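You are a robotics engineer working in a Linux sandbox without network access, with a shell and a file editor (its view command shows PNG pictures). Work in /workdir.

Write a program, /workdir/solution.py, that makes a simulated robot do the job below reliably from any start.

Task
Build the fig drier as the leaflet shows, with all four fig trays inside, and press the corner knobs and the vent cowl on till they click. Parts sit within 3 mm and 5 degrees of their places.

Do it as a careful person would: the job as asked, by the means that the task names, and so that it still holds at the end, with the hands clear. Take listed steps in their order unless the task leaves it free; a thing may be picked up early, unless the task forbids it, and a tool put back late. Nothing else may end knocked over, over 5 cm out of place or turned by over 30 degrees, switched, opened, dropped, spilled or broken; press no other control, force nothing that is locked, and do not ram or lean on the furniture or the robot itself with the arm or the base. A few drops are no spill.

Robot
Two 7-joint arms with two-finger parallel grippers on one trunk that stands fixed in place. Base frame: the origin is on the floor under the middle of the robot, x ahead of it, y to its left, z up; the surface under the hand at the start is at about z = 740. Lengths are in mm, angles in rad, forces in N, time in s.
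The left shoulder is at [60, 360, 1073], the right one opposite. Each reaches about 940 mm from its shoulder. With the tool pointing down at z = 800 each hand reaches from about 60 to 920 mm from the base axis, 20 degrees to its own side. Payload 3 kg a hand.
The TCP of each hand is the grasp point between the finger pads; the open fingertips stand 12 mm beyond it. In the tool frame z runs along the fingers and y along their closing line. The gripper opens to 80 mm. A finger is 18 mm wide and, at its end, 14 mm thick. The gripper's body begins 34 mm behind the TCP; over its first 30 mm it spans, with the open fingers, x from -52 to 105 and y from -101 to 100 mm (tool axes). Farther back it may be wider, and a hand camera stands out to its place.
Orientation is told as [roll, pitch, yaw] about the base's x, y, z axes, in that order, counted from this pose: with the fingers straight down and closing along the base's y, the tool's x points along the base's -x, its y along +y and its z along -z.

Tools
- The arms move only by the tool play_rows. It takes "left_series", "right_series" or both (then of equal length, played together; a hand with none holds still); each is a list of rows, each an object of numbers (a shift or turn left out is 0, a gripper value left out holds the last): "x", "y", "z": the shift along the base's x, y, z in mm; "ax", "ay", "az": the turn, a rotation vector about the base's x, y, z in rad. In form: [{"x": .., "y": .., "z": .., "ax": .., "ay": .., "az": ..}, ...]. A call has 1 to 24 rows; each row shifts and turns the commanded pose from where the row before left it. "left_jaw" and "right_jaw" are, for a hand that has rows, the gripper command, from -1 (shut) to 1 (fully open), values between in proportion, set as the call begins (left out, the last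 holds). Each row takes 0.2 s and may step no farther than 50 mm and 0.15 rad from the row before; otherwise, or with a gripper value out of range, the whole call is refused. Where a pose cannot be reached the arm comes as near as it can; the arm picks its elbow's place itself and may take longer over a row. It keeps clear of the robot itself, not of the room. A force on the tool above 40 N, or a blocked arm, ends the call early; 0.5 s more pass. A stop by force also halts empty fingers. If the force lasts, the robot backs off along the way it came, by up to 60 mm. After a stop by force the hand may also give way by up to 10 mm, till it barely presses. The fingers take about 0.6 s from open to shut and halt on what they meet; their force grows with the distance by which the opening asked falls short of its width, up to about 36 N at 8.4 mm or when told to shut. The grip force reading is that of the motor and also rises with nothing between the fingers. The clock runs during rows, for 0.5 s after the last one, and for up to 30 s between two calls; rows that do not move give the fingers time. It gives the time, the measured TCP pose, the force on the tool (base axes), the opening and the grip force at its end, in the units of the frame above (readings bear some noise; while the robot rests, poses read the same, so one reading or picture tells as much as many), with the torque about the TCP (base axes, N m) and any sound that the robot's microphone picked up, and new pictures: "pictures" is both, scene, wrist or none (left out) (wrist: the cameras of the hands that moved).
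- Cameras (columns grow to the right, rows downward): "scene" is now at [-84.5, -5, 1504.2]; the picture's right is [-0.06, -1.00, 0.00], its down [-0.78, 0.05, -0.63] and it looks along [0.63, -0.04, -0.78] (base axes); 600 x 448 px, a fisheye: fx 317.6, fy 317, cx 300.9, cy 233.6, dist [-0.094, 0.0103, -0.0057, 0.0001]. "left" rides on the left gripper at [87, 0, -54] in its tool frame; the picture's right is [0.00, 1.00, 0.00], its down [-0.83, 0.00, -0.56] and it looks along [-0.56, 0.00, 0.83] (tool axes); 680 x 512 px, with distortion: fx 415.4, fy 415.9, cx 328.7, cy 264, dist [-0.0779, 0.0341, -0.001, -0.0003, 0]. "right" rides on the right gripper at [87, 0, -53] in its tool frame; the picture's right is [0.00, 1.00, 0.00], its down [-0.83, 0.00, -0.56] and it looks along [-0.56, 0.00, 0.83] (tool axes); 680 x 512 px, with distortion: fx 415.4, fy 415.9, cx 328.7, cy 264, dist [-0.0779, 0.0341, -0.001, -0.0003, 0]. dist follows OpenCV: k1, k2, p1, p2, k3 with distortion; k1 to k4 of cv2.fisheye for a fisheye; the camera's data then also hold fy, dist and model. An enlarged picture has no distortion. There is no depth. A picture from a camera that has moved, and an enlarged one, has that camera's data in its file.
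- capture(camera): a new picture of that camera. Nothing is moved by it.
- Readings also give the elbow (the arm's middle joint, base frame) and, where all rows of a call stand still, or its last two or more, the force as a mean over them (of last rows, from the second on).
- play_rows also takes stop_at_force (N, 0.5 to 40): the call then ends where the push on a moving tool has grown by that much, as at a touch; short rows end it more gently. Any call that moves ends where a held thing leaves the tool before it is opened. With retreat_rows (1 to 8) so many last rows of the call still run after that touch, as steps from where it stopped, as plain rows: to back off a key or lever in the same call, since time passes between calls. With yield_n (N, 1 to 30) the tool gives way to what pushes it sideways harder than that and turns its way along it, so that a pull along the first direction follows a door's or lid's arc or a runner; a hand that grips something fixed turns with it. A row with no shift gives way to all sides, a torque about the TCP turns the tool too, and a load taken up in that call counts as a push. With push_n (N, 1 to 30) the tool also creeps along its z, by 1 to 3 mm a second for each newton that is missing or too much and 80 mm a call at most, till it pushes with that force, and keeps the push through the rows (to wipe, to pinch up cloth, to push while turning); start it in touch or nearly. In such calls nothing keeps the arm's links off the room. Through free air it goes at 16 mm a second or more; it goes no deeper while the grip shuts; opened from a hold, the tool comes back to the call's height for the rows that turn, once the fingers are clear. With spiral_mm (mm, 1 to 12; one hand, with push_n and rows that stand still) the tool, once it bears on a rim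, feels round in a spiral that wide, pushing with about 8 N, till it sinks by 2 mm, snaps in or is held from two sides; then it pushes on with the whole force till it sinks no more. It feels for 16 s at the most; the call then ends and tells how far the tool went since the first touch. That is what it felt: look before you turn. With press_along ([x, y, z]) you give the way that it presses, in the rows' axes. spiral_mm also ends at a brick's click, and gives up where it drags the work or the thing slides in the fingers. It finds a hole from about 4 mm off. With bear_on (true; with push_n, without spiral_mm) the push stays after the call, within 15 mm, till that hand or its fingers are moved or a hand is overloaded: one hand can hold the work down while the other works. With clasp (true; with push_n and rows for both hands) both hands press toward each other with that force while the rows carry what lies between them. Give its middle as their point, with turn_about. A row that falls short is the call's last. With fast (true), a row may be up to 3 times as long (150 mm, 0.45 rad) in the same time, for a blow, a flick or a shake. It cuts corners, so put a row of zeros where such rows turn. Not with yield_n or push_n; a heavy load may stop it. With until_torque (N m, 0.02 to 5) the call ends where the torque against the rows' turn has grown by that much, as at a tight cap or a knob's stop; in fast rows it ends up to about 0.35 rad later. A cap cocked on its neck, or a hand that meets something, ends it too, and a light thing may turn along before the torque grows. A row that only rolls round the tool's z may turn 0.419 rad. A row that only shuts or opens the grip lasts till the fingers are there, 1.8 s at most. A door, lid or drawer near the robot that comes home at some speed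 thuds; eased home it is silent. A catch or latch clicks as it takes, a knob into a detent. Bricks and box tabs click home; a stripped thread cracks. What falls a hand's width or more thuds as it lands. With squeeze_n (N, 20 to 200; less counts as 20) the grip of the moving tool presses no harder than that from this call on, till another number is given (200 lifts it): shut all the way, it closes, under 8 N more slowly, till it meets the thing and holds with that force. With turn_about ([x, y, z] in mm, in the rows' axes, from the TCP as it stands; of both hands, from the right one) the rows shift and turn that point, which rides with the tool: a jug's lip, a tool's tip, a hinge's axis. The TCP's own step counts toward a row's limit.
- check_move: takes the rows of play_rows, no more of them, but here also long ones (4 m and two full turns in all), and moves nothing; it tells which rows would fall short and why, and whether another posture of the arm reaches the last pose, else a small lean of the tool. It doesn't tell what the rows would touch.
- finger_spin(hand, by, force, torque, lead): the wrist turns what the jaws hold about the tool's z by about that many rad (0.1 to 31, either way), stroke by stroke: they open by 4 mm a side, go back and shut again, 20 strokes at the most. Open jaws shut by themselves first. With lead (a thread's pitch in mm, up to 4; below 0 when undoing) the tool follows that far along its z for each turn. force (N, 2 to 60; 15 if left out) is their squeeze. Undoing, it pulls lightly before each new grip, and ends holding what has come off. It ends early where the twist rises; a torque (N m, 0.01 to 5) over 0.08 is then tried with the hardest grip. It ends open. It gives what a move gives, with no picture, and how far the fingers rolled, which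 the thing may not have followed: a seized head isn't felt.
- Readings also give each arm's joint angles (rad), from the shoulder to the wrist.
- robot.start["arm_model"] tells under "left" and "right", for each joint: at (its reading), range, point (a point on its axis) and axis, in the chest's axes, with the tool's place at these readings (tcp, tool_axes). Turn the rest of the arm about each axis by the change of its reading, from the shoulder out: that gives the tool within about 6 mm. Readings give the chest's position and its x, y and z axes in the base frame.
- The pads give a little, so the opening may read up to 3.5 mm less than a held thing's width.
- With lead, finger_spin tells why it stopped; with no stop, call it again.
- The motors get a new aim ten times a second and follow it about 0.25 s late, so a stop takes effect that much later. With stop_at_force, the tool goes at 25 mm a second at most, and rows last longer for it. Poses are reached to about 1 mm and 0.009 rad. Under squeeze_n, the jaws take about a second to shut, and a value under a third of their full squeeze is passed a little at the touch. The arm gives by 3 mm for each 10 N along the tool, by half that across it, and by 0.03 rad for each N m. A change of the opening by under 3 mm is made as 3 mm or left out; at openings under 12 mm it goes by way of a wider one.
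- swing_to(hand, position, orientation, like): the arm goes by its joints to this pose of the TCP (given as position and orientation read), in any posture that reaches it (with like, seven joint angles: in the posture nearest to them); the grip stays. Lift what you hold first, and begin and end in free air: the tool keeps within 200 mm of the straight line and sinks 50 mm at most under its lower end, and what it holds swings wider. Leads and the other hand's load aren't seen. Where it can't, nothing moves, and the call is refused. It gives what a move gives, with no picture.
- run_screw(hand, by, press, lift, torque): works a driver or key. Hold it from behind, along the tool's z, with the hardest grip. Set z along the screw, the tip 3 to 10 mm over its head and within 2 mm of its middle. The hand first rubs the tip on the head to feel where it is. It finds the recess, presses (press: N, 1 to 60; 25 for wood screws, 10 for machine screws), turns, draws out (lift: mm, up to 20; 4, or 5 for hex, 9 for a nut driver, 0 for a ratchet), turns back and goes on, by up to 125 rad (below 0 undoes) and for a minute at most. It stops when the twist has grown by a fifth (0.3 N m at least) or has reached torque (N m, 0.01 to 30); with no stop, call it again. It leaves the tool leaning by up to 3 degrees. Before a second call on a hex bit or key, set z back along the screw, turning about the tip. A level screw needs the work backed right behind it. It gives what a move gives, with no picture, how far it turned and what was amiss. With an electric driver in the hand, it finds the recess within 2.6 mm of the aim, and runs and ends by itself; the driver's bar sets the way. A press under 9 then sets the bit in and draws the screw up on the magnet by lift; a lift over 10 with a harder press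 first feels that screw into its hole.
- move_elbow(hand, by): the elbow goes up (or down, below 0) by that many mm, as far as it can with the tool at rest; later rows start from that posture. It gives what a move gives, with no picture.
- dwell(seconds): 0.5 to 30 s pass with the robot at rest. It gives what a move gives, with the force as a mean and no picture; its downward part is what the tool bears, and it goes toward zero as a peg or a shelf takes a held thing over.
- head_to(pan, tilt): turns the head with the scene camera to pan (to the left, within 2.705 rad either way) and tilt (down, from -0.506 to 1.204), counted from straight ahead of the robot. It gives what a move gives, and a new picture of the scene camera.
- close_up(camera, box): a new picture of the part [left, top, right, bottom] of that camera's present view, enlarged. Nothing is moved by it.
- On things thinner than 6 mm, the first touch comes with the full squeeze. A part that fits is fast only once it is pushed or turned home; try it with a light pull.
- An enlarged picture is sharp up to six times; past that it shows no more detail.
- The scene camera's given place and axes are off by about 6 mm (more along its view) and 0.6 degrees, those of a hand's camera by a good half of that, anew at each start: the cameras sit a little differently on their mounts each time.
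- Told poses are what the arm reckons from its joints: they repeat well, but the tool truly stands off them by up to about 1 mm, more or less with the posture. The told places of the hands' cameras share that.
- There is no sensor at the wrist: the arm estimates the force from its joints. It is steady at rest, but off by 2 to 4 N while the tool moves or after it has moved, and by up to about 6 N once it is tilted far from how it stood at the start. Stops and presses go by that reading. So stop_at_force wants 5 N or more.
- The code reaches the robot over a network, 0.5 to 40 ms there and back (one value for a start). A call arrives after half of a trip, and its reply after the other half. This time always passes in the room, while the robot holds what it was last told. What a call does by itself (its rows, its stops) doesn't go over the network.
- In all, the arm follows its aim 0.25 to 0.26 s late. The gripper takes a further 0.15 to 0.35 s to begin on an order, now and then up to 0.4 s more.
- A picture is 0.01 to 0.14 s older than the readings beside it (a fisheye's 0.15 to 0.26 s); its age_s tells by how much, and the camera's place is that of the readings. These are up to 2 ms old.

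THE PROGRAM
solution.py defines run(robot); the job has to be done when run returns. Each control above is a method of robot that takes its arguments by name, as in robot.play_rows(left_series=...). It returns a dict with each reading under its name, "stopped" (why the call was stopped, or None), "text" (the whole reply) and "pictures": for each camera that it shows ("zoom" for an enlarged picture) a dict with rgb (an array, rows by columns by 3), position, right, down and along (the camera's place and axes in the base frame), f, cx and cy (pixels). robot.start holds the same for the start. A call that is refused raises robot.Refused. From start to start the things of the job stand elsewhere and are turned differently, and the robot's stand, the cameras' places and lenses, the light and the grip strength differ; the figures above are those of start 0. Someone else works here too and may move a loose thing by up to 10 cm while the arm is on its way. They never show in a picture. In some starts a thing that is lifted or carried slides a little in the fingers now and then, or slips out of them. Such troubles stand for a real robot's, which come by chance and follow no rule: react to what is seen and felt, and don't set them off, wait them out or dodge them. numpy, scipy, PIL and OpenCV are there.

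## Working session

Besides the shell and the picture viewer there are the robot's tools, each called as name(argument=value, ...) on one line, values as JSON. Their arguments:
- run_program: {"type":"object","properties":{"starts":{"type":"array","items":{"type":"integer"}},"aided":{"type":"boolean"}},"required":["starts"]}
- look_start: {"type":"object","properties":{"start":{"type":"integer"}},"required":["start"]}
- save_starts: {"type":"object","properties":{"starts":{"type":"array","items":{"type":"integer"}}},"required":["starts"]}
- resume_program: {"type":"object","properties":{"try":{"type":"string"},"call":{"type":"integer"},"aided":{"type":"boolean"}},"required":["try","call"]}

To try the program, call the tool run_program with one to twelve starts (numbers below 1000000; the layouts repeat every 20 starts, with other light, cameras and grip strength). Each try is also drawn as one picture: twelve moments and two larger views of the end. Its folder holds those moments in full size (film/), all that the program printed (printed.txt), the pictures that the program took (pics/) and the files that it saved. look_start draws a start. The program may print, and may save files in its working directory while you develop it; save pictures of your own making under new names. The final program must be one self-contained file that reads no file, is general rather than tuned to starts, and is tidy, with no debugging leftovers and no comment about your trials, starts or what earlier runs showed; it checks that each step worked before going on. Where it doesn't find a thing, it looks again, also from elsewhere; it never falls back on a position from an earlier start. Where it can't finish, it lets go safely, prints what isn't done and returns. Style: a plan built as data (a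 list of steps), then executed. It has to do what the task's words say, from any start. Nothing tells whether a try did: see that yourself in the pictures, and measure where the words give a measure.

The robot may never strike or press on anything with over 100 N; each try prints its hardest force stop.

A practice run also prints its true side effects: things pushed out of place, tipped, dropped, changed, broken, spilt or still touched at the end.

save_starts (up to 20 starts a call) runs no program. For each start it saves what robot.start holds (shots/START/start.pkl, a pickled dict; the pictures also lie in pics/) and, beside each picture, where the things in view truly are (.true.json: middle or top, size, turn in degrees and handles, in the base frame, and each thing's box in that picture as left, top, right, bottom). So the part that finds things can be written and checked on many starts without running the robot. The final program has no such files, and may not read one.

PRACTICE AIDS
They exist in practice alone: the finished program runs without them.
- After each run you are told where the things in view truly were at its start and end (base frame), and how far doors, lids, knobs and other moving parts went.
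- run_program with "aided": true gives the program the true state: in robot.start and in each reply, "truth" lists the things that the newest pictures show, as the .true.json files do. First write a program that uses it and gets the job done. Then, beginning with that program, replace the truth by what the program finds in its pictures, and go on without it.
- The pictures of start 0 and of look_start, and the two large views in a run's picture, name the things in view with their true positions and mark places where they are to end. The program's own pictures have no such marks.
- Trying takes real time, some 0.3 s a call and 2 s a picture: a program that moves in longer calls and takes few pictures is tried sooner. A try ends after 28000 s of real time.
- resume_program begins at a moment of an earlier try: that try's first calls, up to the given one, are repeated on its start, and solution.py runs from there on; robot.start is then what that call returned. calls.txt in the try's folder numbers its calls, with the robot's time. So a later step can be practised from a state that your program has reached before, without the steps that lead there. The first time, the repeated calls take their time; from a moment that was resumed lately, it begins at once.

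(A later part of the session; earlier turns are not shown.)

```bash
cd /workdir && cat src/10_geometry.py src/20_shapes.py src/30_vision.py
```

```text
"""Builds the fig drier as its leaflet shows. Lengths are in mm, angles in rad."""
import itertools
import math
from dataclasses import dataclass, field
from functools import cached_property, lru_cache

import cv2
import numpy as np
from scipy import ndimage
from scipy.optimize import least_squares
from scipy.spatial.transform import Rotation

# ---------------------------------------------------------------- poses

IDENTITY = np.eye(4)
UP = np.array([0.0, 0.0, 1.0])
QUARTER = math.pi / 2


def motion(step):
    """The pose of a shift and a rotation vector."""
    result = np.eye(4)
    result[:3, :3] = Rotation.from_rotvec(step[3:6]).as_matrix()
    result[:3, 3] = step[:3]
    return result


def step_of(pose):
    """The shift and the rotation vector of a pose."""
    return np.r_[pose[:3, 3], Rotation.from_matrix(pose[:3, :3]).as_rotvec()]


def at(x=0.0, y=0.0, z=0.0, yaw=0.0):
    cos, sin = math.cos(yaw), math.sin(yaw)
    return np.array([[cos, -sin, 0.0, x], [sin, cos, 0.0, y], [0.0, 0.0, 1.0, z], [0.0, 0.0, 0.0, 1.0]])


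def pitched(angle):
    return motion([0.0, 0.0, 0.0, 0.0, angle, 0.0])


def rolled(angle):
    return motion([0.0, 0.0, 0.0, angle, 0.0, 0.0])


def raised(pose, height):
    return at(z=height) @ pose


def backed(pose, distance):
    """The pose shifted along its own z."""
    return pose @ at(z=distance)


def unit(vector):
    return vector / np.linalg.norm(vector)


def inverse(pose):
    return np.linalg.inv(pose)


def moved(pose, points):
    return np.asarray(points, float) @ pose[:3, :3].T + pose[:3, 3]


def yaw_of(pose):
    """The turn about z that is left when the pose is set upright the shortest way."""
    return math.atan2(pose[1, 0] - pose[0, 1], pose[0, 0] + pose[1, 1])


def tilt_of(pose):
    return math.acos(max(-1.0, min(1.0, pose[2, 2])))


def upright(pose, z=None):
    return at(pose[0, 3], pose[1, 3], pose[2, 3] if z is None else z, yaw_of(pose))


def wrapped(angle, period=2 * math.pi):
    return (angle + period / 2) % period - period / 2


def apart(one, other):
    """The level distance between two poses."""
    return float(np.linalg.norm(one[:2, 3] - other[:2, 3]))


def misfit_of(pose, goal):
    """The distance and the angle between two poses."""
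    step = step_of(inverse(goal) @ pose)
    return np.linalg.norm(step.reshape(2, 3), axis=1)


def turns(count):
    return np.arange(count) * 2 * math.pi / count


def circle(radius, z, count=8):
    return [(radius * math.cos(turn), radius * math.sin(turn), z) for turn in turns(count)]


def both(*values):
    """Every combination of signs of the values."""
    return list(itertools.product(*[(value, -value) for value in values]))


# ---------------------------------------------------------------- shapes


def box(x0, x1, y0, y1, z0, z1):
    return np.sort([[x0, y0, z0], [x1, y1, z1]], axis=0).astype(float)


class Shape:
    """Boxes, upright rods (x, y, z0, z1, radius), level rings (x, y, z, radius) and edgeless meshes."""

    def __init__(self, boxes=(), rods=(), rings=(), meshes=(), step=4.0):
        self.boxes, self.rods = [*boxes, *meshes], list(rods)
        points, ways = [np.zeros((0, 3))], [np.zeros((0, 3))]
        for low, high in boxes:
            for axis in range(3):
                length = high[axis] - low[axis]
                count = int(max(3, length / step)) if length > 3 else 0
                for u, v in itertools.product((low, high), repeat=2):
                    line = np.zeros((count, 3))
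                    line[:, axis] = np.linspace(low[axis], high[axis], count + 2)[1:-1]
                    line[:, axis - 1], line[:, axis - 2] = u[axis - 1], v[axis - 2]
                    points.append(line)
                    ways.append(np.tile(np.eye(3)[axis], (count, 1)))
        for x, y, z, radius in rings:
            turn = turns(int(max(20, 2.5 * radius)))
            points.append([x, y, z] + radius * np.c_[np.cos(turn), np.sin(turn), 0 * turn])
            ways.append(np.c_[-np.sin(turn), np.cos(turn), 0 * turn])
        self.points, self.ways = np.vstack(points), np.vstack(ways)

    @staticmethod
    def joined(members, edgeless=()):
        """One shape of several (shape, pose), each turned by whole quarters at most."""
        whole = Shape()
        for shape, pose in (*members, *edgeless):
            whole.boxes += [np.sort(moved(pose, corners), axis=0) for corners in shape.boxes]
        for shape, pose in members:
            whole.rods += [(*moved(pose, (x, y, z0)), z1 + pose[2, 3], radius) for x, y, z0, z1, radius in shape.rods]
            whole.points = np.vstack([whole.points, moved(pose, shape.points)])
            whole.ways = np.vstack([whole.ways, shape.ways @ pose[:3, :3].T])
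        return whole

    @cached_property
    def skin(self):
        """Points all over the surface."""
        points = [np.zeros((0, 3))]
        for low, high in self.boxes:
            grid = np.array(list(itertools.product(*map(np.linspace, low, high, 2 + (high - low).astype(int) // 8))))
            points.append(grid[((grid == low) | (grid == high)).any(1)])
        for x, y, z0, z1, radius in self.rods:
            points += [np.add(circle(share * radius, z, 16), (x, y, 0))
                       for share, z in ((0.5, z0), (1, z0), (1, (z0 + z1) / 2), (1, z1), (0.5, z1))]
        return np.vstack(points)

    @cached_property
    def bounds(self):
        return np.array([self.skin.min(0), self.skin.max(0)])

    def lowest(self, pose):
        return float((self.skin @ pose[2, :3]).min() + pose[2, 3])

    def gap(self, points):
        """How far the nearest of the points lies outside the shape's level outline."""
        return float((np.abs(points[..., :2]) - np.abs(self.bounds[:, :2]).max(0)).max(-1).min())

    def spans(self, origins, rays, margin):
        """For each box and rod, after how many of their lengths the rays enter it and leave it."""
        origins, rays = np.atleast_2d(origins).T.copy(), np.atleast_2d(rays).T.copy()
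        rays[np.abs(rays) < 1e-6] = 1e-6
        for low, high in self.boxes:
            a, b = (low[:, None] - margin - origins) / rays, (high[:, None] + margin - origins) / rays
            yield np.minimum(a, b).max(0), np.maximum(a, b).min(0)
        for x, y, z0, z1, radius in self.rods:
            offset = origins[:2] - [[x], [y]]
            square = (rays[:2] ** 2).sum(0)
            middle = -(rays[:2] * offset).sum(0) / square
            half = np.sqrt(np.maximum(middle ** 2 - ((offset ** 2).sum(0) - (radius + margin) ** 2) / square, 0))
            a, b = (z0 - margin - origins[2]) / rays[2], (z1 + margin - origins[2]) / rays[2]
            yield np.maximum(middle - half, np.minimum(a, b)), np.minimum(middle + half, np.maximum(a, b))

    def depth(self, eye, points, margin=-0.03):
        """The share of the way from the eye to each point after which the shape is met (all in its own frame)."""
        nearest = np.full(len(points), np.inf)
        for enter, leave in self.spans(eye, points - eye, margin):
            nearest = np.where((enter < leave) & (leave > 0), np.minimum(nearest, enter), nearest)
        return nearest

    def escape(self, pose, way, points, margin):
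        """How far the shape has to go that way from a pose until it is past all of the points."""
        back = inverse(pose)
        return max(float(leave[enter < leave].max(initial=0.0))
                   for enter, leave in self.spans(moved(back, points), -back[:3, :3] @ way, margin))

    def edges(self, eye):
        """Points on the edges that show from the eye, and the edges' directions there."""
        points, ways = [self.points], [self.ways]
        for x, y, z0, z1, radius in self.rods:
            distance = math.hypot(eye[0] - x, eye[1] - y)
            if distance > 1.5 * radius and z1 - z0 > 5:
                heights = np.linspace(z0, z1, 10)[1:-1]
                for side in (1, -1):
                    turn = math.atan2(eye[1] - y, eye[0] - x) + side * math.acos(radius / distance)
                    points.append([(x + radius * math.cos(turn), y + radius * math.sin(turn), z) for z in heights])
                    ways.append(np.tile([0.0, 0.0, 1.0], (len(heights), 1)))
        points, ways = np.vstack(points), np.vstack(ways)
        shown = self.depth(eye, points) >= 1
        return points[shown], ways[shown]


# Every part has its origin in the middle of the face that it stands on. The drier is as wide as
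# the base's x and opens along its y. A side frame's x points into the drier.
POST_X, POST_Y = 84.0, 68.0
GROOVE_Y = 67.1
RUNNER_TOPS = (16.0, 48.0, 80.0, 112.0)
BASE_HEIGHT, FRAME_HEIGHT, SCREEN_HEIGHT, TRAY_HEIGHT, ROOF_HEIGHT = 18.0, 141.7, 140.0, 18.0, 8.0
PEG_BELOW, PEG_ABOVE = 14.0, 18.2
TRAY_DEPTH, TRAY_WALL = 121.0, 7.0
COLLAR_TOP, SPIGOT = 24.0, 10.0
FIGS = [(0.0, 0.0)] + [(x, y) for x in (42.0, -42.0) for y in (34.0, 0.0, -34.0)]

BASE = Shape(boxes=[box(-108, 108, -90, 90, 0, BASE_HEIGHT), box(-60, 60, -52, 52, 17, 18.4)],
             rings=[(x, y, BASE_HEIGHT, 4.85) for x, y in both(POST_X, POST_Y)])
FRAME = Shape(
    boxes=[box(-8, 8, -56, 56, 128, FRAME_HEIGHT)]
    + [box(x0, x1, side * y0, side * y1, 0, FRAME_HEIGHT) for side in (1, -1)
       for x0, x1, y0, y1 in ((-8, 6, 56, 80), (6, 12, 56, 62.4), (6, 12, 71.8, 80))]
    + [box(12, 21, -60, 60, top - 6, top - 0.2) for top in RUNNER_TOPS]
    + [box(-2, 12, -56, 56, top - 6, top + 5.6) for top in RUNNER_TOPS],
    rods=[(0, y, z0, z1, 4.5) for y in (POST_Y, -POST_Y)
          for z0, z1 in ((FRAME_HEIGHT, FRAME_HEIGHT + PEG_ABOVE - 3), (3 - PEG_BELOW, 0))],
    rings=[(0, y, FRAME_HEIGHT + PEG_ABOVE, 2.95) for y in (POST_Y, -POST_Y)],
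    meshes=[box(-3, -2, -56, 56, 0, 128)], step=5.0)
SCREEN = Shape(boxes=[box(-4, 4, side * 64, side * 77, 0, SCREEN_HEIGHT) for side in (1, -1)]
               + [box(-4, 4, -64, 64, z, z + 13) for z in (0, SCREEN_HEIGHT - 13)],
               meshes=[box(-0.5, 0.5, -64, 64, 13, SCREEN_HEIGHT - 13)], step=3.0)
TRAY = Shape(boxes=[box(side * 63, side * 70, -60.5, 60.5, 0, TRAY_HEIGHT) for side in (1, -1)]
             + [box(-63, 63, side * 53.5, side * 60.5, 0, TRAY_HEIGHT) for side in (1, -1)],
             rings=[(x, y, 15.6, 16.0) for x, y in FIGS], meshes=[box(-63, 63, -53.5, 53.5, 0, 1)])
ROOF = Shape(boxes=[box(-100, 100, -83, 83, 0, ROOF_HEIGHT)], rods=[(0, 0, ROOF_HEIGHT, COLLAR_TOP, 18.0)],
             rings=[(x, y, ROOF_HEIGHT, 5.25) for x, y in both(POST_X, POST_Y)]
             + [(0, 0, COLLAR_TOP, 18.0), (0, 0, COLLAR_TOP, 13.0)])
KNOB = Shape(rods=[(0, 0, 0, 15.7, 10.85), (0, 0, 15.7, 19.8, 6.4)],
             rings=[(0, 0, 0, 10.85), (0, 0, 0, 4.85), (0, 0, 15.7, 10.85), (0, 0, 19.8, 6.5)])
COWL = Shape(rods=[(0, 0, 0, 10, 12.0), (0, 0, 10, 23.4, 17.5), (0, 0, 23.4, 26.7, 21.0), (0, 0, 31, 35, 3.0)],
             rings=[(0, 0, 0, 12.0), (0, 0, 10, 17.5), (0, 0, 23.4, 21.0), (0, 0, 26.7, 21.0)])
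RACK = Shape(boxes=[box(-105, 101, -89, 89, 0, 22)])
FRAMES_IN_RACK = (at(-85.5, 0, 22), at(75.5, 0, 22, math.pi))
SCREENS_IN_RACK = (at(-25, 0, 5), at(25, 0, 5))
FULL_RACK = Shape.joined([(RACK, IDENTITY)] + [(FRAME, pose) for pose in FRAMES_IN_RACK]
                         + [(SCREEN, pose) for pose in SCREENS_IN_RACK])
WHOLE_DRIER = Shape(meshes=[box(-104, 104, -87, 87, 0, 188)])
TABLE = Shape(boxes=[box(0, 700, -650, 650, -30, 0)], step=8.0)
FINGERTIP = 12.0    # beyond the grasp point
FINGER_BACK = 55.5  # from the grasp point to the back of a fully open finger


@lru_cache(maxsize=None)
def hand_shape(opening):
    """The gripper about its grasp point: z is up the fingers, y across them, the camera is at -x."""
    fingers = [box(-half, half, side * opening / 2, side * (opening / 2 + thickness), z0, z1) for side in (1, -1)
               for half, thickness, z0, z1 in ((9, 14, -FINGERTIP, 2), (10, 20, 2, 14), (11, 26, 14, 34))]
    return Shape(meshes=fingers + [box(-32, 32, -101, 101, 34, 100), box(-105, 52, -17, 17, 36, 80),
                                   box(-48, 48, -48, 48, 100, 260), box(-35, 35, -88, 0, 95, 140)])


# ---------------------------------------------------------------- pictures


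class View:
    """A picture with its camera; mount_error corrects the camera's told pose, hands are (shape, pose) in its way."""

    def __init__(self, picture, mount_error=IDENTITY, hands=()):
        self.picture, self.hands, self.told = picture, list(hands), np.eye(4)
        axes = np.column_stack([picture[name] for name in ("right", "down", "along")])
        self.told[:3, :3] = Rotation.from_matrix(axes).as_matrix()
        self.told[:3, 3] = picture["position"]
        self.pose = self.told @ mount_error
        self.focal = np.array([picture["f"], picture.get("fy", picture["f"])], float)
        self.centre = np.array([picture["cx"], picture["cy"]], float)
        self.lens = picture.get("model")
        self.distortion = picture.get("dist")
        self.image = cv2.GaussianBlur(np.asarray(picture["rgb"], np.float32), (0, 0), 0.7)
        self.root = np.sqrt(self.image)
        self.size = np.array(self.image.shape[1::-1])
        self.blurred = {}

    @cached_property
    def tones(self):
        return tones(self.image)

    def edges(self, blur):
        """For eight directions, at half the size, how much an edge across that direction stands out nearby."""
        blur = max(1, round(blur / 2))
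        if blur not in self.blurred:
            slopes = np.stack([cv2.Sobel(self.root, -1, *order, scale=0.25) for order in ((1, 0), (0, 1))], -1)
            maps = np.array([cv2.pyrDown(np.minimum(np.linalg.norm(slopes @ way, axis=2), 1))
                             for way in np.float32(circle(1, 0, 16))[:8, :2]])
            self.blurred[blur] = np.array([cv2.GaussianBlur(edge, (0, 0), blur - 0.5) - cv2.blur(edge, (6 * blur + 3,) * 2)
                                           for edge in maps - np.roll(maps, 4, 0)])
        return self.blurred[blur]

    def depth(self, blockers, points, margin):
        """The share of the way to each point after which one of the blockers or hands is met."""
        ends = np.vstack([self.pose[:3, 3], points])
        nearest = np.full(len(points), np.inf)
        for shape, pose in (*self.hands, *blockers):
            local = moved(inverse(pose), ends)
            nearest = np.minimum(nearest, shape.depth(local[0], local[1:], margin))
        return nearest

    def pixels(self, points, pose=IDENTITY):
        """Where points, given in the frame of pose, show in the picture."""
        local = moved(inverse(self.pose) @ pose, points)
        flat = local[..., :2] / np.maximum(local[..., 2:], 1e-3)
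        square = (flat ** 2).sum(-1, keepdims=True)
        if self.lens == "fisheye":
            radius = np.sqrt(square) + 1e-9
            angle = np.arctan(radius)
            flat = flat * angle * np.polyval([*self.distortion[::-1], 1], angle ** 2) / radius
        elif self.distortion is not None:
            k1, k2, p1, p2, k3 = self.distortion
            square = np.minimum(square, 2.0)
            x, y = np.clip(flat[..., :1], -2, 2), np.clip(flat[..., 1:], -2, 2)
            flat = flat * np.polyval([k3, k2, k1, 1], square) + np.concatenate(
                [2 * p1 * x * y + p2 * (square + 2 * x * x), p1 * (square + 2 * y * y) + 2 * p2 * x * y], -1)
        return flat * self.focal + self.centre

    def inside(self, pixels, border=3):
        return ((pixels > border) & (pixels < self.size - 1 - border)).all(-1)

    def box_around(self, points):
        """The part of the picture that holds these points, as far as they are in it."""
        pixels = np.clip(self.pixels(points), 0, self.size - 1)
        half = np.clip(1.1 * (np.ptp(pixels, axis=0) / self.size).max(), 0.17, 1.0) * (self.size - 1) / 2
        middle = np.clip((pixels.min(0) + pixels.max(0)) / 2, half, self.size - 1 - half)
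        return [int(value) for value in (*(middle - half + 0.5), *(middle + half + 0.5))]

    def sample(self, pixels):
        pixels = np.clip(pixels, -1e4, 1e4).astype(np.float32)
        return cv2.remap(self.root, pixels[..., 0], pixels[..., 1], cv2.INTER_LINEAR, borderMode=cv2.BORDER_REPLICATE)


class Trace:
    """The edges of a shape in a view, each matched to the picture's nearest clear edge."""

    def __init__(self, view, shape, pose, blockers, reach):
        points, ways = shape.edges(moved(inverse(pose), view.pose[:3, 3]))
        keep = view.inside(view.pixels(points, pose)) & (view.depth(blockers, moved(pose, points), 0.5 * reach) >= 1)
        points, ways = points[keep], ways[keep]
        self.view, self.points = view, points
        self.pixels = view.pixels(points, pose)
        along = view.pixels(points + 0.01 * ways, pose) - self.pixels
        along /= np.linalg.norm(along, axis=1, keepdims=True) + 1e-12
        self.across = np.c_[-along[:, 1], along[:, 0]]
        self.scale = view.focal[0] / np.maximum(moved(inverse(view.pose) @ pose, points)[:, 2], 1.0)
        self.reach = np.maximum(2.0, reach * self.scale)
        self.offset, self.strength = self.match(along) if len(points) else (np.zeros(0), np.zeros(0))

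    def match(self, along):
        steps = np.arange(-2 * math.ceil(self.reach.max()) - 4, 2 * math.ceil(self.reach.max()) + 5) / 2
        line = self.pixels[:, None] + steps[None, :, None] * self.across[:, None]
        profile = sum(self.view.sample(line + side * along[:, None]) for side in (-2, 0, 2)) / 3
        slope = np.linalg.norm(profile[:, 4:] - profile[:, :-4], axis=2)
        left, middle, right = slope[:, :-2], slope[:, 1:-1], slope[:, 2:]
        steps = steps[3:-3]
        share = steps / self.reach[:, None]
        merit = middle * (middle >= left) * (middle >= right) * (np.abs(share) <= 1) * np.exp(-share ** 2)
        best = (np.arange(len(merit)), merit.argmax(1))
        bend = np.minimum(left[best] - 2 * middle[best] + right[best], -1e-6)
        offset = steps[best[1]] + 0.25 * np.clip((left[best] - right[best]) / bend, -2, 2)
        return offset, np.minimum(middle[best] * (merit[best] > 0), 1.0)

    def shift(self, pose):
        """How far each edge point moves across its edge when the shape takes this pose."""
        return ((self.view.pixels(self.points, pose) - self.pixels) * self.across).sum(1)

    def agreement(self):
        """For each edge point, how clearly the picture has an edge just there (0 to 1)."""
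        return self.strength * (np.abs(self.offset) < np.maximum(0.8, 0.3 * self.scale))


COARSE = (4.0, 3.0, 2.0, 1.5, 1.0, 0.6, 0.6)
FINE = (1.5, 1.0, 0.6, 0.6)


def agreement_of(traces):
    """The share of the traces' edges that the pictures bear out."""
    values = np.concatenate([trace.agreement() for trace in traces])
    return float(values.mean()) if len(values) >= 8 else 0.0


def adjust(sights, place, spread, reaches=COARSE, start=None):
    """Finds the unknowns for which the shapes' edges lie on those in the pictures.

    sights: (view, shape, blockers) each; place(unknowns) gives a pose for each sight; spread is how
    far from zero each unknown is expected. Returns the unknowns and a trace for each sight.
    """
    spread = np.asarray(spread, float)
    unknowns = np.zeros(len(spread)) if start is None else np.array(start, float)
    for reach in reaches:
        traces = [Trace(view, shape, pose, blockers, reach)
                  for (view, shape, blockers), pose in zip(sights, place(unknowns))]
        offset, strength, scale, window = (np.concatenate([getattr(trace, name) for trace in traces])
                                           for name in ("offset", "strength", "scale", "reach"))
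        slopes = np.column_stack([
            np.concatenate([trace.shift(pose) for trace, pose in zip(traces, place(unknowns + step))]) / 1e-3
            for step in 1e-3 * np.diag(spread)])
        trust = strength ** 2 / (1.0 + (0.25 * scale) ** 2)
        change = np.zeros(len(spread))
        for tolerance in (1.0, 1.0, 0.6, 0.6, 0.4, 0.4, 0.4):
            weight = trust / (1 + ((offset - slopes @ change) / (tolerance * window)) ** 2) ** 2
            change = np.linalg.solve(slopes.T @ (slopes * weight[:, None]) + np.eye(len(spread)),
                                     slopes.T @ (weight * offset) - unknowns / spread)
        unknowns = unknowns + change * spread
    return unknowns, traces


def best_of(*fits):
    return max(fits, key=lambda result: result[1])


def fit(views, shape, guess, spread, blockers=(), reaches=COARSE, starts=(None,)):
    """The pose of a shape near a guess, and its agreement; spread is along and about its own axes."""
    sights = [(view, shape, blockers) for view in views]
    found = [adjust(sights, lambda step: [guess @ motion(step)] * len(views), spread, reaches, start)
             for start in starts]
    return best_of(*((guess @ motion(step), agreement_of(traces)) for step, traces in found))


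def scan(views, shape, guess, spread, blockers=(), count=4000):
    """Like fit, for a guess that may be far off: tries many poses against blurred edges and improves the best."""
    random, middle = np.random.default_rng(0), shape.bounds.mean(0)
    pivot, samples = guess @ at(*middle), []
    for trace in (Trace(view, shape, guess, blockers, 1.0) for view in views):
        some = random.permutation(len(trace.points))[:300 if len(views) < 3 else 120]
        ways = np.round(np.arctan2(*trace.across[some].T[::-1]) * 8 / math.pi).astype(int) % 8
        samples += [(trace.view, trace.points[some] - middle, ways, trace.scale.mean())] if len(some) else []

    def merits(steps, blur):
        total = np.zeros(len(steps))
        for view, points, ways, scale in samples:
            places = points @ Rotation.from_rotvec(-steps[:, 3:]).as_matrix() + steps[:, None, :3]
            pixels = np.clip(view.pixels(places, pivot) + 1, 0, view.size - 1).astype(int) // 2
            total += view.edges(blur * scale)[ways, pixels[..., 1], pixels[..., 0]].sum(1)
        return total

    steps = spread * random.normal(size=(count, 6))
    for blur, most in ((3.0, 400), (2.0, 100), (1.0, 20)):
        scores = np.concatenate([merits(some, blur) for some in np.array_split(steps, 1 + len(steps) // 2000)])
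        steps, scores = steps[np.argsort(-scores)[:most]], -np.sort(-scores)[:most]
        stride = np.minimum(spread, 0.7 * blur * np.repeat((1.0, 1 / (shape.bounds[1] - middle).max()), 3))
        for _ in range(12):
            trials = steps + stride * random.normal(size=steps.shape)
            gains = np.maximum(merits(trials, blur) - scores, 0)
            steps, scores = np.where(gains[:, None] > 0, trials, steps), scores + gains
    found = pivot @ motion(steps[scores.argmax()]) @ at(*-middle)
    return fit(views, shape, found, np.minimum(spread, (3, 3, 3, 0.1, 0.1, 0.1)), blockers, COARSE[2:])
```

```bash
cd /workdir && cat src/40_finding.py src/50_kinds.py
```

```text
# ---------------------------------------------------------------- finding parts by their colours


def ramp(value, low, high):
    return np.clip((value - low) / (high - low), 0, 1).astype(np.float32)


def chroma(image, floor):
    """Red over green, green over blue and the brightness, as logarithms."""
    logs = np.log(image + floor)
    return np.dstack([logs[..., 0] - logs[..., 1], logs[..., 1] - logs[..., 2], logs[..., 1]])


def disc(size):
    return cv2.getStructuringElement(cv2.MORPH_ELLIPSE, (size, size))


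def tones(image):
    """For each pixel, how much it has each of the parts' colours, judged against the table's grey."""
    sample = image[::4, ::4].reshape(-1, 3)
    sample = sample[sample[:, 1] > 0.37 * np.percentile(sample[:, 1], 95)]
    casts, grey = chroma(sample, 6.0)[0, :, :2], np.full(3, 150.0)
    for width in (0.3, 0.15, 0.1):
        near = (np.abs(casts - chroma(grey, 6.0)[0, 0, :2]) < width).all(1)
        if near.sum() > 50:
            grey = np.median(sample[near], 0)
    red, yellow, light = np.moveaxis(chroma(image / grey, 0.08), 2, 0)
    warm = ramp(red + 0.25 * yellow, 0.1, 0.22) * ramp(red, 0.02, 0.1) * ramp(light, -1.8, -1.3)
    maps = {"red": ramp(red, 0.33, 0.48), "warm": warm, "green": ramp(-red, 0.1, 0.22),
            "wood": warm * ramp(-red, -0.6, -0.45), "brown": ramp(red, 0.12, 0.22) * ramp(-light, 0.05, 0.25),
            "dark": ramp(-light, 0.2, 0.7) * (1 - warm), "light": ramp(light, -0.4, -0.1) * (1 - warm),
            "table": ramp(light, -0.6, -0.3) * ramp(-light, -0.32, -0.18) * (1 - warm)}
    rims = ramp(cv2.morphologyEx(np.float32(light), cv2.MORPH_GRADIENT, disc(5)), 0.08, 0.16)
    filled = cv2.morphologyEx(np.maximum(rims, 1 - maps["table"]), cv2.MORPH_CLOSE, disc(35))
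    maps["metal"] = cv2.morphologyEx(filled * (1 - warm), cv2.MORPH_OPEN, disc(13))  # it may mirror the table's grey
    return {**maps, **{"not " + name: 1 - value for name, value in maps.items()}}


def spread_out(z, *points):
    return [(x, y, z) for point in points for x, y in set(both(*point))]


# Colours that a part shows, and where. The first entry holds however the part is turned.
# Round parts have their x toward the camera.
BASE_MARKS = [("dark", circle(36, 18, 6)), ("wood", spread_out(18, (70, 0), (0, 62), (100, 0), (0, 82))),
              ("dark", spread_out(18, (54, 46))), ("wood", spread_out(18, (102, 50), (60, 84), (102, 84))),
              ("not wood", spread_out(18, (56, 25), (25, 48)))]
ROOF_MARKS = [("red", circle(55, 8, 6)), ("red", spread_out(8, (94, 77), (94, 30), (40, 77))),
              ("not red", circle(15, 24, 6)), ("not red", spread_out(8, (114, 50), (60, 97)))]
TRAY_MARKS = [("red", circle(6, 15, 4)), ("red", spread_out(15, (42, 0), (42, 34))),
              ("not red", spread_out(15, (0, 34), (21, 17), (21, 40))),
              ("red", spread_out(15, (36, 34), (48, 34), (42, 28), (42, 40))),
              ("wood", spread_out(18, (66.5, 0), (66.5, 40), (0, 57), (40, 57)))]
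RACK_MARKS = [("not light", circle(12, 100, 4)), ("green", spread_out(144, (25, 0))),
              ("green", spread_out(144, (25, 40), (25, 72))), ("wood", spread_out(163, (80, 0), (80, 40), (80, 74))),
              ("green", [point for z in (40, 80, 120) for point in spread_out(z, (25, 75))]),
              ("not light", spread_out(18, (100, 84), (50, 84), (0, 84)))]
KNOB_MARKS = [("brown", [(0, 0, 10)]), ("brown", [(0, 7, 10), (0, -7, 10), (8, 0, 6), (-3, 0, 17)]),
              ("not warm", [(0, 18, 10), (0, -18, 10), (22, 0, 0), (-20, 0, 20)]),
              ("not warm", [(14, 15, 2), (14, -15, 2), (-14, 15, 18), (-14, -15, 18)]),
              ("table", circle(34, 8))]
COWL_MARKS = [("dark", [(17, y, 15) for y in (-8, -4, 0, 4, 8)]), ("light", circle(12, 30, 6)),
              ("table", [(0, 32, 10), (0, -32, 10), (30, 0, 0), (20, 24, 0), (20, -24, 0), (-32, 0, 26)]),
              ("not dark", [(17, y, 15) for y in (-34, -28, 28, 34)]), ("not warm", circle(26, 12))]
LEAST_LIKENESS = 0.15


def likeness(views, marks, spots):
    """How well the views show these marks at each spot (x, y, z, yaw); unseen marks count half."""
    score = np.ones(len(spots))
    for tone, points in marks:
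        alive = np.flatnonzero(score > 0.1)
        x, y, z = np.array(points, float).T
        cos, sin = np.cos(spots[alive, 3:]), np.sin(spots[alive, 3:])
        places = spots[alive, None, :3] + np.dstack([cos * x - sin * y, sin * x + cos * y, z + 0 * cos])
        total, seen = np.full(places.shape[:2], 0.005), np.full(places.shape[:2], 0.01)
        for view in views:
            pixels = view.pixels(places)
            inside = view.inside(pixels)
            total[inside] += view.tones[tone][tuple(pixels[inside].round().astype(int).T[::-1])]
            seen += inside
        score[alive] *= (total / seen).mean(1)
    return score * (score > 0.1)


def search(views, kind, low, high, z, cell=3.0):
    """Poses between two corners at which the views show a kind's colours, each with its score."""
    x, y = (grid.ravel() for grid in np.mgrid[low[0]:high[0]:cell, low[1]:high[1]:cell])
    eye = views[0].pose[:3, 3]
    spots = np.c_[x, y, z + 0 * x, np.arctan2(eye[1] - y, eye[0] - x)]
    spots = spots[np.any([view.inside(view.pixels(spots[:, :3])) for view in views], axis=0)]
    spots = spots[likeness(views, kind.marks[:1], spots) > 0.4]
    if not kind.round:
        spots = np.c_[np.repeat(spots[:, :3], 36, 0), np.tile(turns(36) / 2, len(spots))]
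    score = np.concatenate([likeness(views, kind.marks, some) for some in np.array_split(spots, 1 + len(spots) // 50000)])
    found = []
    while len(found) < 12 and score.max(initial=0) > LEAST_LIKENESS:
        best = spots[score.argmax()]
        offsets = np.c_[spots[:, :3] - best[:3], wrapped(spots[:, 3] - best[3], math.pi)]
        distance = np.linalg.norm(offsets[:, :2], axis=1)
        weight = np.maximum(score - 0.8 * score.max(), 0) * (distance < 15) * (np.abs(offsets[:, 3]) < 0.3)
        found.append((at(*(best + weight @ offsets / weight.sum())), float(score.max())))
        score = score * (distance > kind.spacing)
    return found


# ---------------------------------------------------------------- finding a fallen part, however it lies

CELL = 4.0


def line(start, end, count):
    return list(np.linspace(start, end, count))


def ball(radius, z):
    ways = np.array([way for way in itertools.product((-1, 0, 1), repeat=3) if any(way)])
    return list(radius * ways / np.linalg.norm(ways, axis=1, keepdims=True) + (0, 0, z))


# Colours that fill a part's body, and where.
FRAME_CORE = [("wood", line((2, 68, -8), (2, 68, 152), 12) + line((2, -68, -8), (2, -68, 152), 12)
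               + line((0, -48, 135), (0, 48, 135), 7)
               + [point for top in RUNNER_TOPS for point in line((9, -44, top - 2), (9, 44, top - 2), 5)]),
              ("not wood", [(2, y, z) for y in (100, -100) for z in (20, 70, 120)] + [(2, 0, -15), (2, 0, 160)])]
SCREEN_CORE = [("green", [point for y in (70.5, -70.5) for point in line((0, y, 6), (0, y, 134), 10)]
                + [point for z in (6.5, 133.5) for point in line((0, -57, z), (0, 57, z), 9)])]
TRAY_CORE = [("wood", spread_out(10, (66.5, 0), (66.5, 28), (66.5, 57), (0, 57), (22, 57), (44, 57))),
             ("red", [(x, y, 13) for x, y in FIGS])]
KNOB_CORE = [("brown", ball(6, 10)), ("not brown", ball(24, 10))]
COWL_CORE = [("metal", ball(9, 19)), ("not metal", ball(36, 19))]


def evidence(views, blockers, names, low, high):
    """For each of these colours, a grid between two corners of how well all the views show it in each cell."""
    grid = np.mgrid[tuple(map(slice, low, high, [CELL] * 3))].astype(np.float32)
    points = grid.reshape(3, -1).T
    sums, seen = {name: np.zeros(len(points)) for name in names}, np.zeros(len(points))
    for view in views:
        columns, rows = np.mgrid[1:view.size[0]:3, 1:view.size[1]:3]
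        rays = np.c_[(np.c_[columns.ravel(), rows.ravel()] - view.centre) / view.focal, np.ones(rows.size)]
        known = view.depth(blockers, moved(view.pose, rays), 1.0).reshape(rows.shape)
        pixels = view.pixels(points)
        shown = np.flatnonzero(view.inside(pixels))
        column, row = pixels[shown].round().astype(int).T
        behind = known[column // 3, row // 3] - moved(inverse(view.pose), points[shown])[:, 2]
        for name, total in sums.items():
            value = view.tones[name][row, column] * np.where(np.isfinite(behind), 0.6, 1.0)
            total[shown] += (behind > 0) * np.log((value + 0.1) / 0.5)
        seen[shown] += behind > 0
    return {name: ((0.5 * np.exp(total / len(views)) - 0.1) * np.minimum(seen / 2, 1)).reshape(grid.shape[1:])
            for name, total in sums.items()}


class Hunt:
    """Looks between two corners for poses in which a kind's body fills what has its colours in all the views."""

    def __init__(self, views, blockers, kind, low, high):
        self.kind, self.low, self.random = kind, low, np.random.default_rng(0)
        self.grids = evidence(views, blockers, {name.removeprefix("not ") for name, _ in kind.core}, low, high)
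        for grid in self.grids.values():
            grid *= self.is_borne(grid.shape, blockers)

    def is_borne(self, counts, blockers):
        """For each cell, whether it is near enough to the table or to a known part for the body to rest on that."""
        tops, size = np.ones(counts[:2]), np.linalg.norm(np.ptp(self.kind.shape.bounds, axis=0)) / CELL
        for shape, pose in blockers:
            cells = np.clip((moved(pose, shape.skin) - self.low) / CELL, 0, np.subtract(counts, 1)).astype(int)
            np.maximum.at(tops, (cells[:, 0], cells[:, 1]), cells[:, 2])
        return np.arange(counts[2]) < ndimage.maximum_filter(tops, round(size))[..., None] + size

    def jolted(self, poses, shift, turn):
        steps = self.random.normal(size=(2, len(poses), 3))
        poses = poses.copy()
        poses[:, :3, 3] += shift * steps[0]
        poses[:, :3, :3] = Rotation.from_rotvec(turn * steps[1] * (not self.kind.round)).as_matrix() @ poses[:, :3, :3]
        return poses

    def seeds(self, count=40000):
        """Poses of the body's middle, turned at random, that have one of its points in a likely cell."""
        name, points = self.kind.core[0]
        grid, choice = self.grids[name], self.random.choice
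        poses = choice([at(yaw=yaw) @ flip for yaw in turns(24) for flip in self.kind.flips], count)
        poses = self.jolted(poses, 0.0, self.random.uniform(0, 1, (count, 1)) ** 2)
        weights = grid.ravel() ** 4 + 1e-9
        cells = np.transpose(np.unravel_index(choice(grid.size, count, p=weights / weights.sum()), grid.shape))
        offsets = poses[:, :3, :3] @ (choice(points, count) - self.kind.middle)[..., None]
        poses[:, :3, 3] = self.low + CELL * cells - offsets[..., 0]
        return poses

    def merits(self, grids, poses):
        product = 1.0
        for name, points in self.kind.core:
            places = poses[:, :3, :3] @ (points - self.kind.middle).T + poses[:, :3, 3:] - self.low[:, None]
            values = ndimage.map_coordinates(grids[name.removeprefix("not ")], places.swapaxes(0, 1) / CELL, order=1)
            product = product * (1 - values if name.startswith("not ") else values).mean(1)
        return product

    def climb(self, poses, blur, most):
        """Improves the best few poses, in different places, step by step."""
        grids = {name: ndimage.gaussian_filter(grid, blur) for name, grid in self.grids.items()}
        merits = self.merits(grids, poses)
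        order = np.argsort(-merits)
        keep = order[np.sort(np.unique(poses[order, :3, 3] // (CELL * blur), axis=0, return_index=True)[1])[:most]]
        poses, merits = poses[keep], merits[keep]
        for size in np.geomspace(5 * blur, blur, 60):
            trials = self.jolted(poses, size, size / 80)
            gains = self.merits(grids, trials) - merits
            poses, merits = np.where(gains[:, None, None] > 0, trials, poses), merits + np.maximum(gains, 0)
        return poses, merits

    def guesses(self, count):
        """The likeliest poses, each in another place."""
        poses = self.seeds()
        for blur, most in ((1.5, 800), (1.0, 200), (0.5, 60)):
            poses, merits = self.climb(poses, blur, most)
        for _ in range(count):
            if merits.max() > LEAST_LIKENESS:
                best = poses[merits.argmax()]
                merits = merits * (np.linalg.norm(poses[:, :3, 3] - best[:3, 3], axis=1) > 30)
                yield best @ at(*-self.kind.middle)


# ---------------------------------------------------------------- the parts of the kit

CLEAR_SIGHT = 0.42


@dataclass(eq=False)
class Grip:
    """A way to hold a part."""
    pose: np.ndarray          # the hand's, in the part's frame
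    width: float              # between the fingers
    opening: int              # of the fingers as they come to it
    seats: bool = False       # whether the part can be built in from it
    pinch: bool = False       # whether just the fingertips get hold
    rough: np.ndarray = None  # how the part lay, if it is only to be set down like that elsewhere
    cost: float = 0.0


@dataclass(eq=False)
class Kind:
    """How a kind of part looks, how it is held and how it goes in."""
    name: str
    count: int
    shape: Shape
    marks: list = None                           # its colours, if it stands on the table
    core: list = None                            # and those by which it is found when it has fallen
    flips: list = field(default_factory=lambda: [IDENTITY])  # turns that leave the latter much the same
    spins: int = 2                               # in how many turns about its z it is just the same
    spacing: float = 150.0                       # how near two of them can lie
    grips: list = field(default_factory=list)
    play: tuple = (3.0, 0.8, 3.0, 0.02, 0.05, 0.01)  # in the fingers, along and about the hand's axes
    entries: list = field(default_factory=list)  # ways into its seat: its poses, counted from the seat
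    hover: np.ndarray = field(default_factory=lambda: at(z=12))  # where it waits, counted from the way's start
    last: np.ndarray = field(default_factory=at)  # its pose as it is let go, counted from the seat
    clear_sight: float = CLEAR_SIGHT             # the least agreement in a hand's camera
    least_agreement: float = 0.25                # and in a search
    least_merit: float = 0.1
    room: float = 10.0                           # that it needs beside the drier to be picked up

    def __post_init__(self):
        body = Shape(meshes=hand_shape(80).boxes[6:])
        self.grips = [grip for grip in self.grips if not body.escape(grip.pose, grip.pose[:3, 2], self.shape.skin, 3.0)]

    @property
    def round(self):
        return self.spins > 4

    @property
    def middle(self):
        return self.shape.bounds.mean(0)

    @property
    def top(self):
        """The middle of the face by which it is pressed down."""
        return UP * self.shape.skin[np.abs(self.shape.skin[:, :2]).max(1) < 20, 2].max()

    def spun(self, pose):
        return [pose @ at(yaw=turn) for turn in turns(self.spins)]

    def flipped(self, pose):
        """Poses about the same middle that are easily taken for this one."""
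        centre = pose @ at(*self.middle)
        centre = at(*centre[:3, 3]) if self.round else centre @ inverse(self.flips[0])
        return [centre @ flip @ at(*-self.middle) for flip in self.flips]


def leaning(grips, seating=0.0):
    """The grips, and the same with the hand leaning about the fingers' closing line, which gives more reach."""
    return grips + [Grip(backed(grip.pose, 6 * size) @ pitched(lean), grip.width, grip.opening,
                         seats=size <= seating, cost=grip.cost + 200 * size)
                    for size in (0.1, 0.2, 0.3, 0.4, 0.5) for lean in (size, -size) for grip in grips]


def round_grips(height, reach, width):
    """Across the axis at this height, from straight above to straight below."""
    return [Grip(backed(at(z=height) @ pitched(lean), reach + min(3.5, 6 * abs(lean))), width, width + 20,
                 seats=abs(lean) < 0.31, cost=200 * abs(lean)) for lean in 0.15 * np.arange(-20, 22)]


def rail_grips(offsets, height, width, seating=0.0):
    """Across the top rail, from its middle toward the camera's end."""
    return leaning([Grip(at(0, side * offset, height, -side * QUARTER), width, width + 22, seats=True, cost=2 * offset)
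                    for offset in offsets for side in (1, -1)], seating)


def side_grips(x, y, width):
    """Across the thickness of an upright side."""
    return [Grip(at(x, side * y, z) @ rolled(-side * QUARTER) @ at(yaw=yaw), width, width + 26, cost=100)
            for z in (40, 70) for side in (1, -1) for yaw in (QUARTER, -QUARTER)]


def pinches(face, x, bars):
    """Across bars (y, z, width, whether upright) from the face toward +x or -x, with the fingertips at x."""
    return [Grip(backed(at(x, y, z) @ pitched(face * QUARTER), FINGERTIP) @ at(yaw=turn + QUARTER * (not standing)),
                 width, width + 14, pinch=True, cost=200 + 0.3 * math.hypot(y, z - 70))
            for y, z, width, standing in bars for turn in (0, math.pi)]


def straight_entry(height, depth):
    return [[at(z=height + 3), at(z=height - depth)]]


def leaning_entry(side):
    """A screen has no chamfer: one corner dips into its groove, then the edge, then the screen is set upright."""
    return [at(side * across, along, FRAME_HEIGHT - depth) @ motion([0, 0, 0, -rake, side * lean, 0]) @ at(-4 * side, -77)
            for across, along, depth, lean, rake in ((2.0, 75.0, -3.0, 0.2, 0.03), (2.0, 75.0, 2.0, 0.2, 0.03),
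                                                     (2.0, 78.2, 2.0, 0.2, 0.03), (2.0, 78.2, 2.0, 0.2, 0.0),
                                                     (4.7, 78.0, 2.5, 0.2, 0.0), (4.7, 77.5, 4.5, 0.1, 0.0),
                                                     (4.2, 77.0, 8.0, 0.0, 0.0))]


def toppled(*tilts):
    return [IDENTITY, pitched(math.pi)] + [at(yaw=yaw) @ pitched(tilt) for tilt in tilts for yaw in turns(10)]


FLAT_FLIPS = [pitched(QUARTER) @ rolled(roll) @ at(yaw=yaw) for roll in turns(4) for yaw in turns(2)]
TRAY_GRIPS = leaning([Grip(at(0, 57, 17, yaw), TRAY_WALL, 28, seats=True) for yaw in (0, math.pi)]
                     + [Grip(at(66.5, 17, 17, yaw), TRAY_WALL, 20, cost=150) for yaw in (QUARTER, -QUARTER)])
FRAME_GRIPS = (rail_grips((20, 40), 136, 16, 0.4) + side_grips(2, 78, 20)
               + pinches(-1, -3.5, [(y, z, 24, True) for y in (68, -68) for z in (30, 70, 110)] + [(0, 135, 14, False)])
               + pinches(1, 13, [(y, z, 38, False) for y in (0, 35, -35) for z in (29, 61, 93)]))
SCREEN_BARS = [(y, z, 13, True) for y in (70.5, -70.5) for z in (30, 70, 110)] \
    + [(y, z, 13, False) for y in (0, 40, -40) for z in (6.5, 133.5)]
SCREEN_GRIPS = rail_grips((0, 15, 30), 140, 8) + side_grips(0, 77, 8) + pinches(1, 1.5, SCREEN_BARS)
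ROUND_PLAY = (1.0, 0.8, 1.5, 0.005, 0.03, 0.005)

BASES = Kind("drier base", 1, BASE, BASE_MARKS, BASE_MARKS[:4])
RACKS = Kind("rack", 1, RACK, RACK_MARKS, least_agreement=0.1, least_merit=0.04)
ROOFS = Kind("drier roof", 1, ROOF, ROOF_MARKS, ROOF_MARKS[:2] + ROOF_MARKS[3:], [IDENTITY, at(yaw=QUARTER)],
             grips=leaning([Grip(at(z=22.5, yaw=yaw), 36, 60, seats=True) for yaw in (0, QUARTER)]),
             play=(1.0, 0.8, 2.0, 0.02, 0.05, 0.05), entries=straight_entry(PEG_ABOVE, 6))
TRAYS = Kind("fig tray", 4, TRAY, TRAY_MARKS, TRAY_CORE, [IDENTITY, at(yaw=QUARTER)], spacing=100, grips=TRAY_GRIPS,
             play=(3.0, 0.8, 3.0, 0.05, 0.05, 0.02), entries=[[at(y=152, z=4), at(y=112, z=4)]],
             hover=at(y=22, z=12), last=at(y=42))
KNOBS = Kind("corner knob", 4, KNOB, KNOB_MARKS, KNOB_CORE, toppled(QUARTER, 2.45), 24, 24, round_grips(10, 5, 22),
             ROUND_PLAY, straight_entry(PEG_ABOVE - ROOF_HEIGHT, 5), clear_sight=0.3, least_merit=0.2, room=55)
COWLS = Kind("vent cowl", 1, COWL, COWL_MARKS, COWL_CORE, toppled(1.2, 2.7), 24, 40, round_grips(25, 3, 42),
             ROUND_PLAY, straight_entry(SPIGOT, 5), clear_sight=0.3, least_merit=0.12, room=45)
FRAMES = Kind("side frame", 2, FRAME, None, FRAME_CORE, FLAT_FLIPS, 1, grips=FRAME_GRIPS,
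              entries=straight_entry(PEG_BELOW, 6))
SCREENS = Kind("fly screen", 2, SCREEN, None, SCREEN_CORE, FLAT_FLIPS[:4:2], grips=SCREEN_GRIPS,
               entries=[leaning_entry(1), leaning_entry(-1)])
ON_TABLE = (ROOFS, BASES, RACKS, TRAYS, KNOBS, COWLS)

# Where the parts belong, in the base's frame; its +y is the front.
EAVES = BASE_HEIGHT + FRAME_HEIGHT
NEAR_SEAT, FAR_SEAT = at(-POST_X, 0, BASE_HEIGHT), at(POST_X, 0, BASE_HEIGHT, math.pi)
BACK_SEAT, FRONT_SEAT = (at(0, y, BASE_HEIGHT, QUARTER) for y in (-GROOVE_Y, GROOVE_Y))
TRAY_SEATS = [at(z=BASE_HEIGHT + top) for top in RUNNER_TOPS]
ROOF_SEAT = at(z=EAVES)
KNOB_SEATS = [at(x, y, EAVES + ROOF_HEIGHT) for x, y in both(POST_X, POST_Y)]
COWL_SEAT = at(z=EAVES + COLLAR_TOP - SPIGOT)


@dataclass(eq=False)
class Part:
    """A part with its last known pose."""
    kind: Kind
    pose: np.ndarray
    holder: "Part" = None     # the rack or the base that it sits in
    seat: np.ndarray = None   # its pose on that holder
    lost: bool = False        # it is no longer at its pose and has to be looked for
    stray: bool = False       # it was lost and may lie any way up
    doubts: int = 0           # how often it was not to be had at its pose
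    searches: int = 0         # how often it was looked for in vain
    clicked: bool = False

    def points(self):
        return moved(self.pose, self.kind.shape.skin)

    def note(self, pose):
        """Notes a new pose, turned as like the old one as the part's symmetry allows."""
        turn = yaw_of(inverse(pose) @ self.pose)
        self.pose = pose @ at(yaw=turn if self.kind.round else turn - wrapped(turn, 2 * math.pi / self.kind.spins))
```

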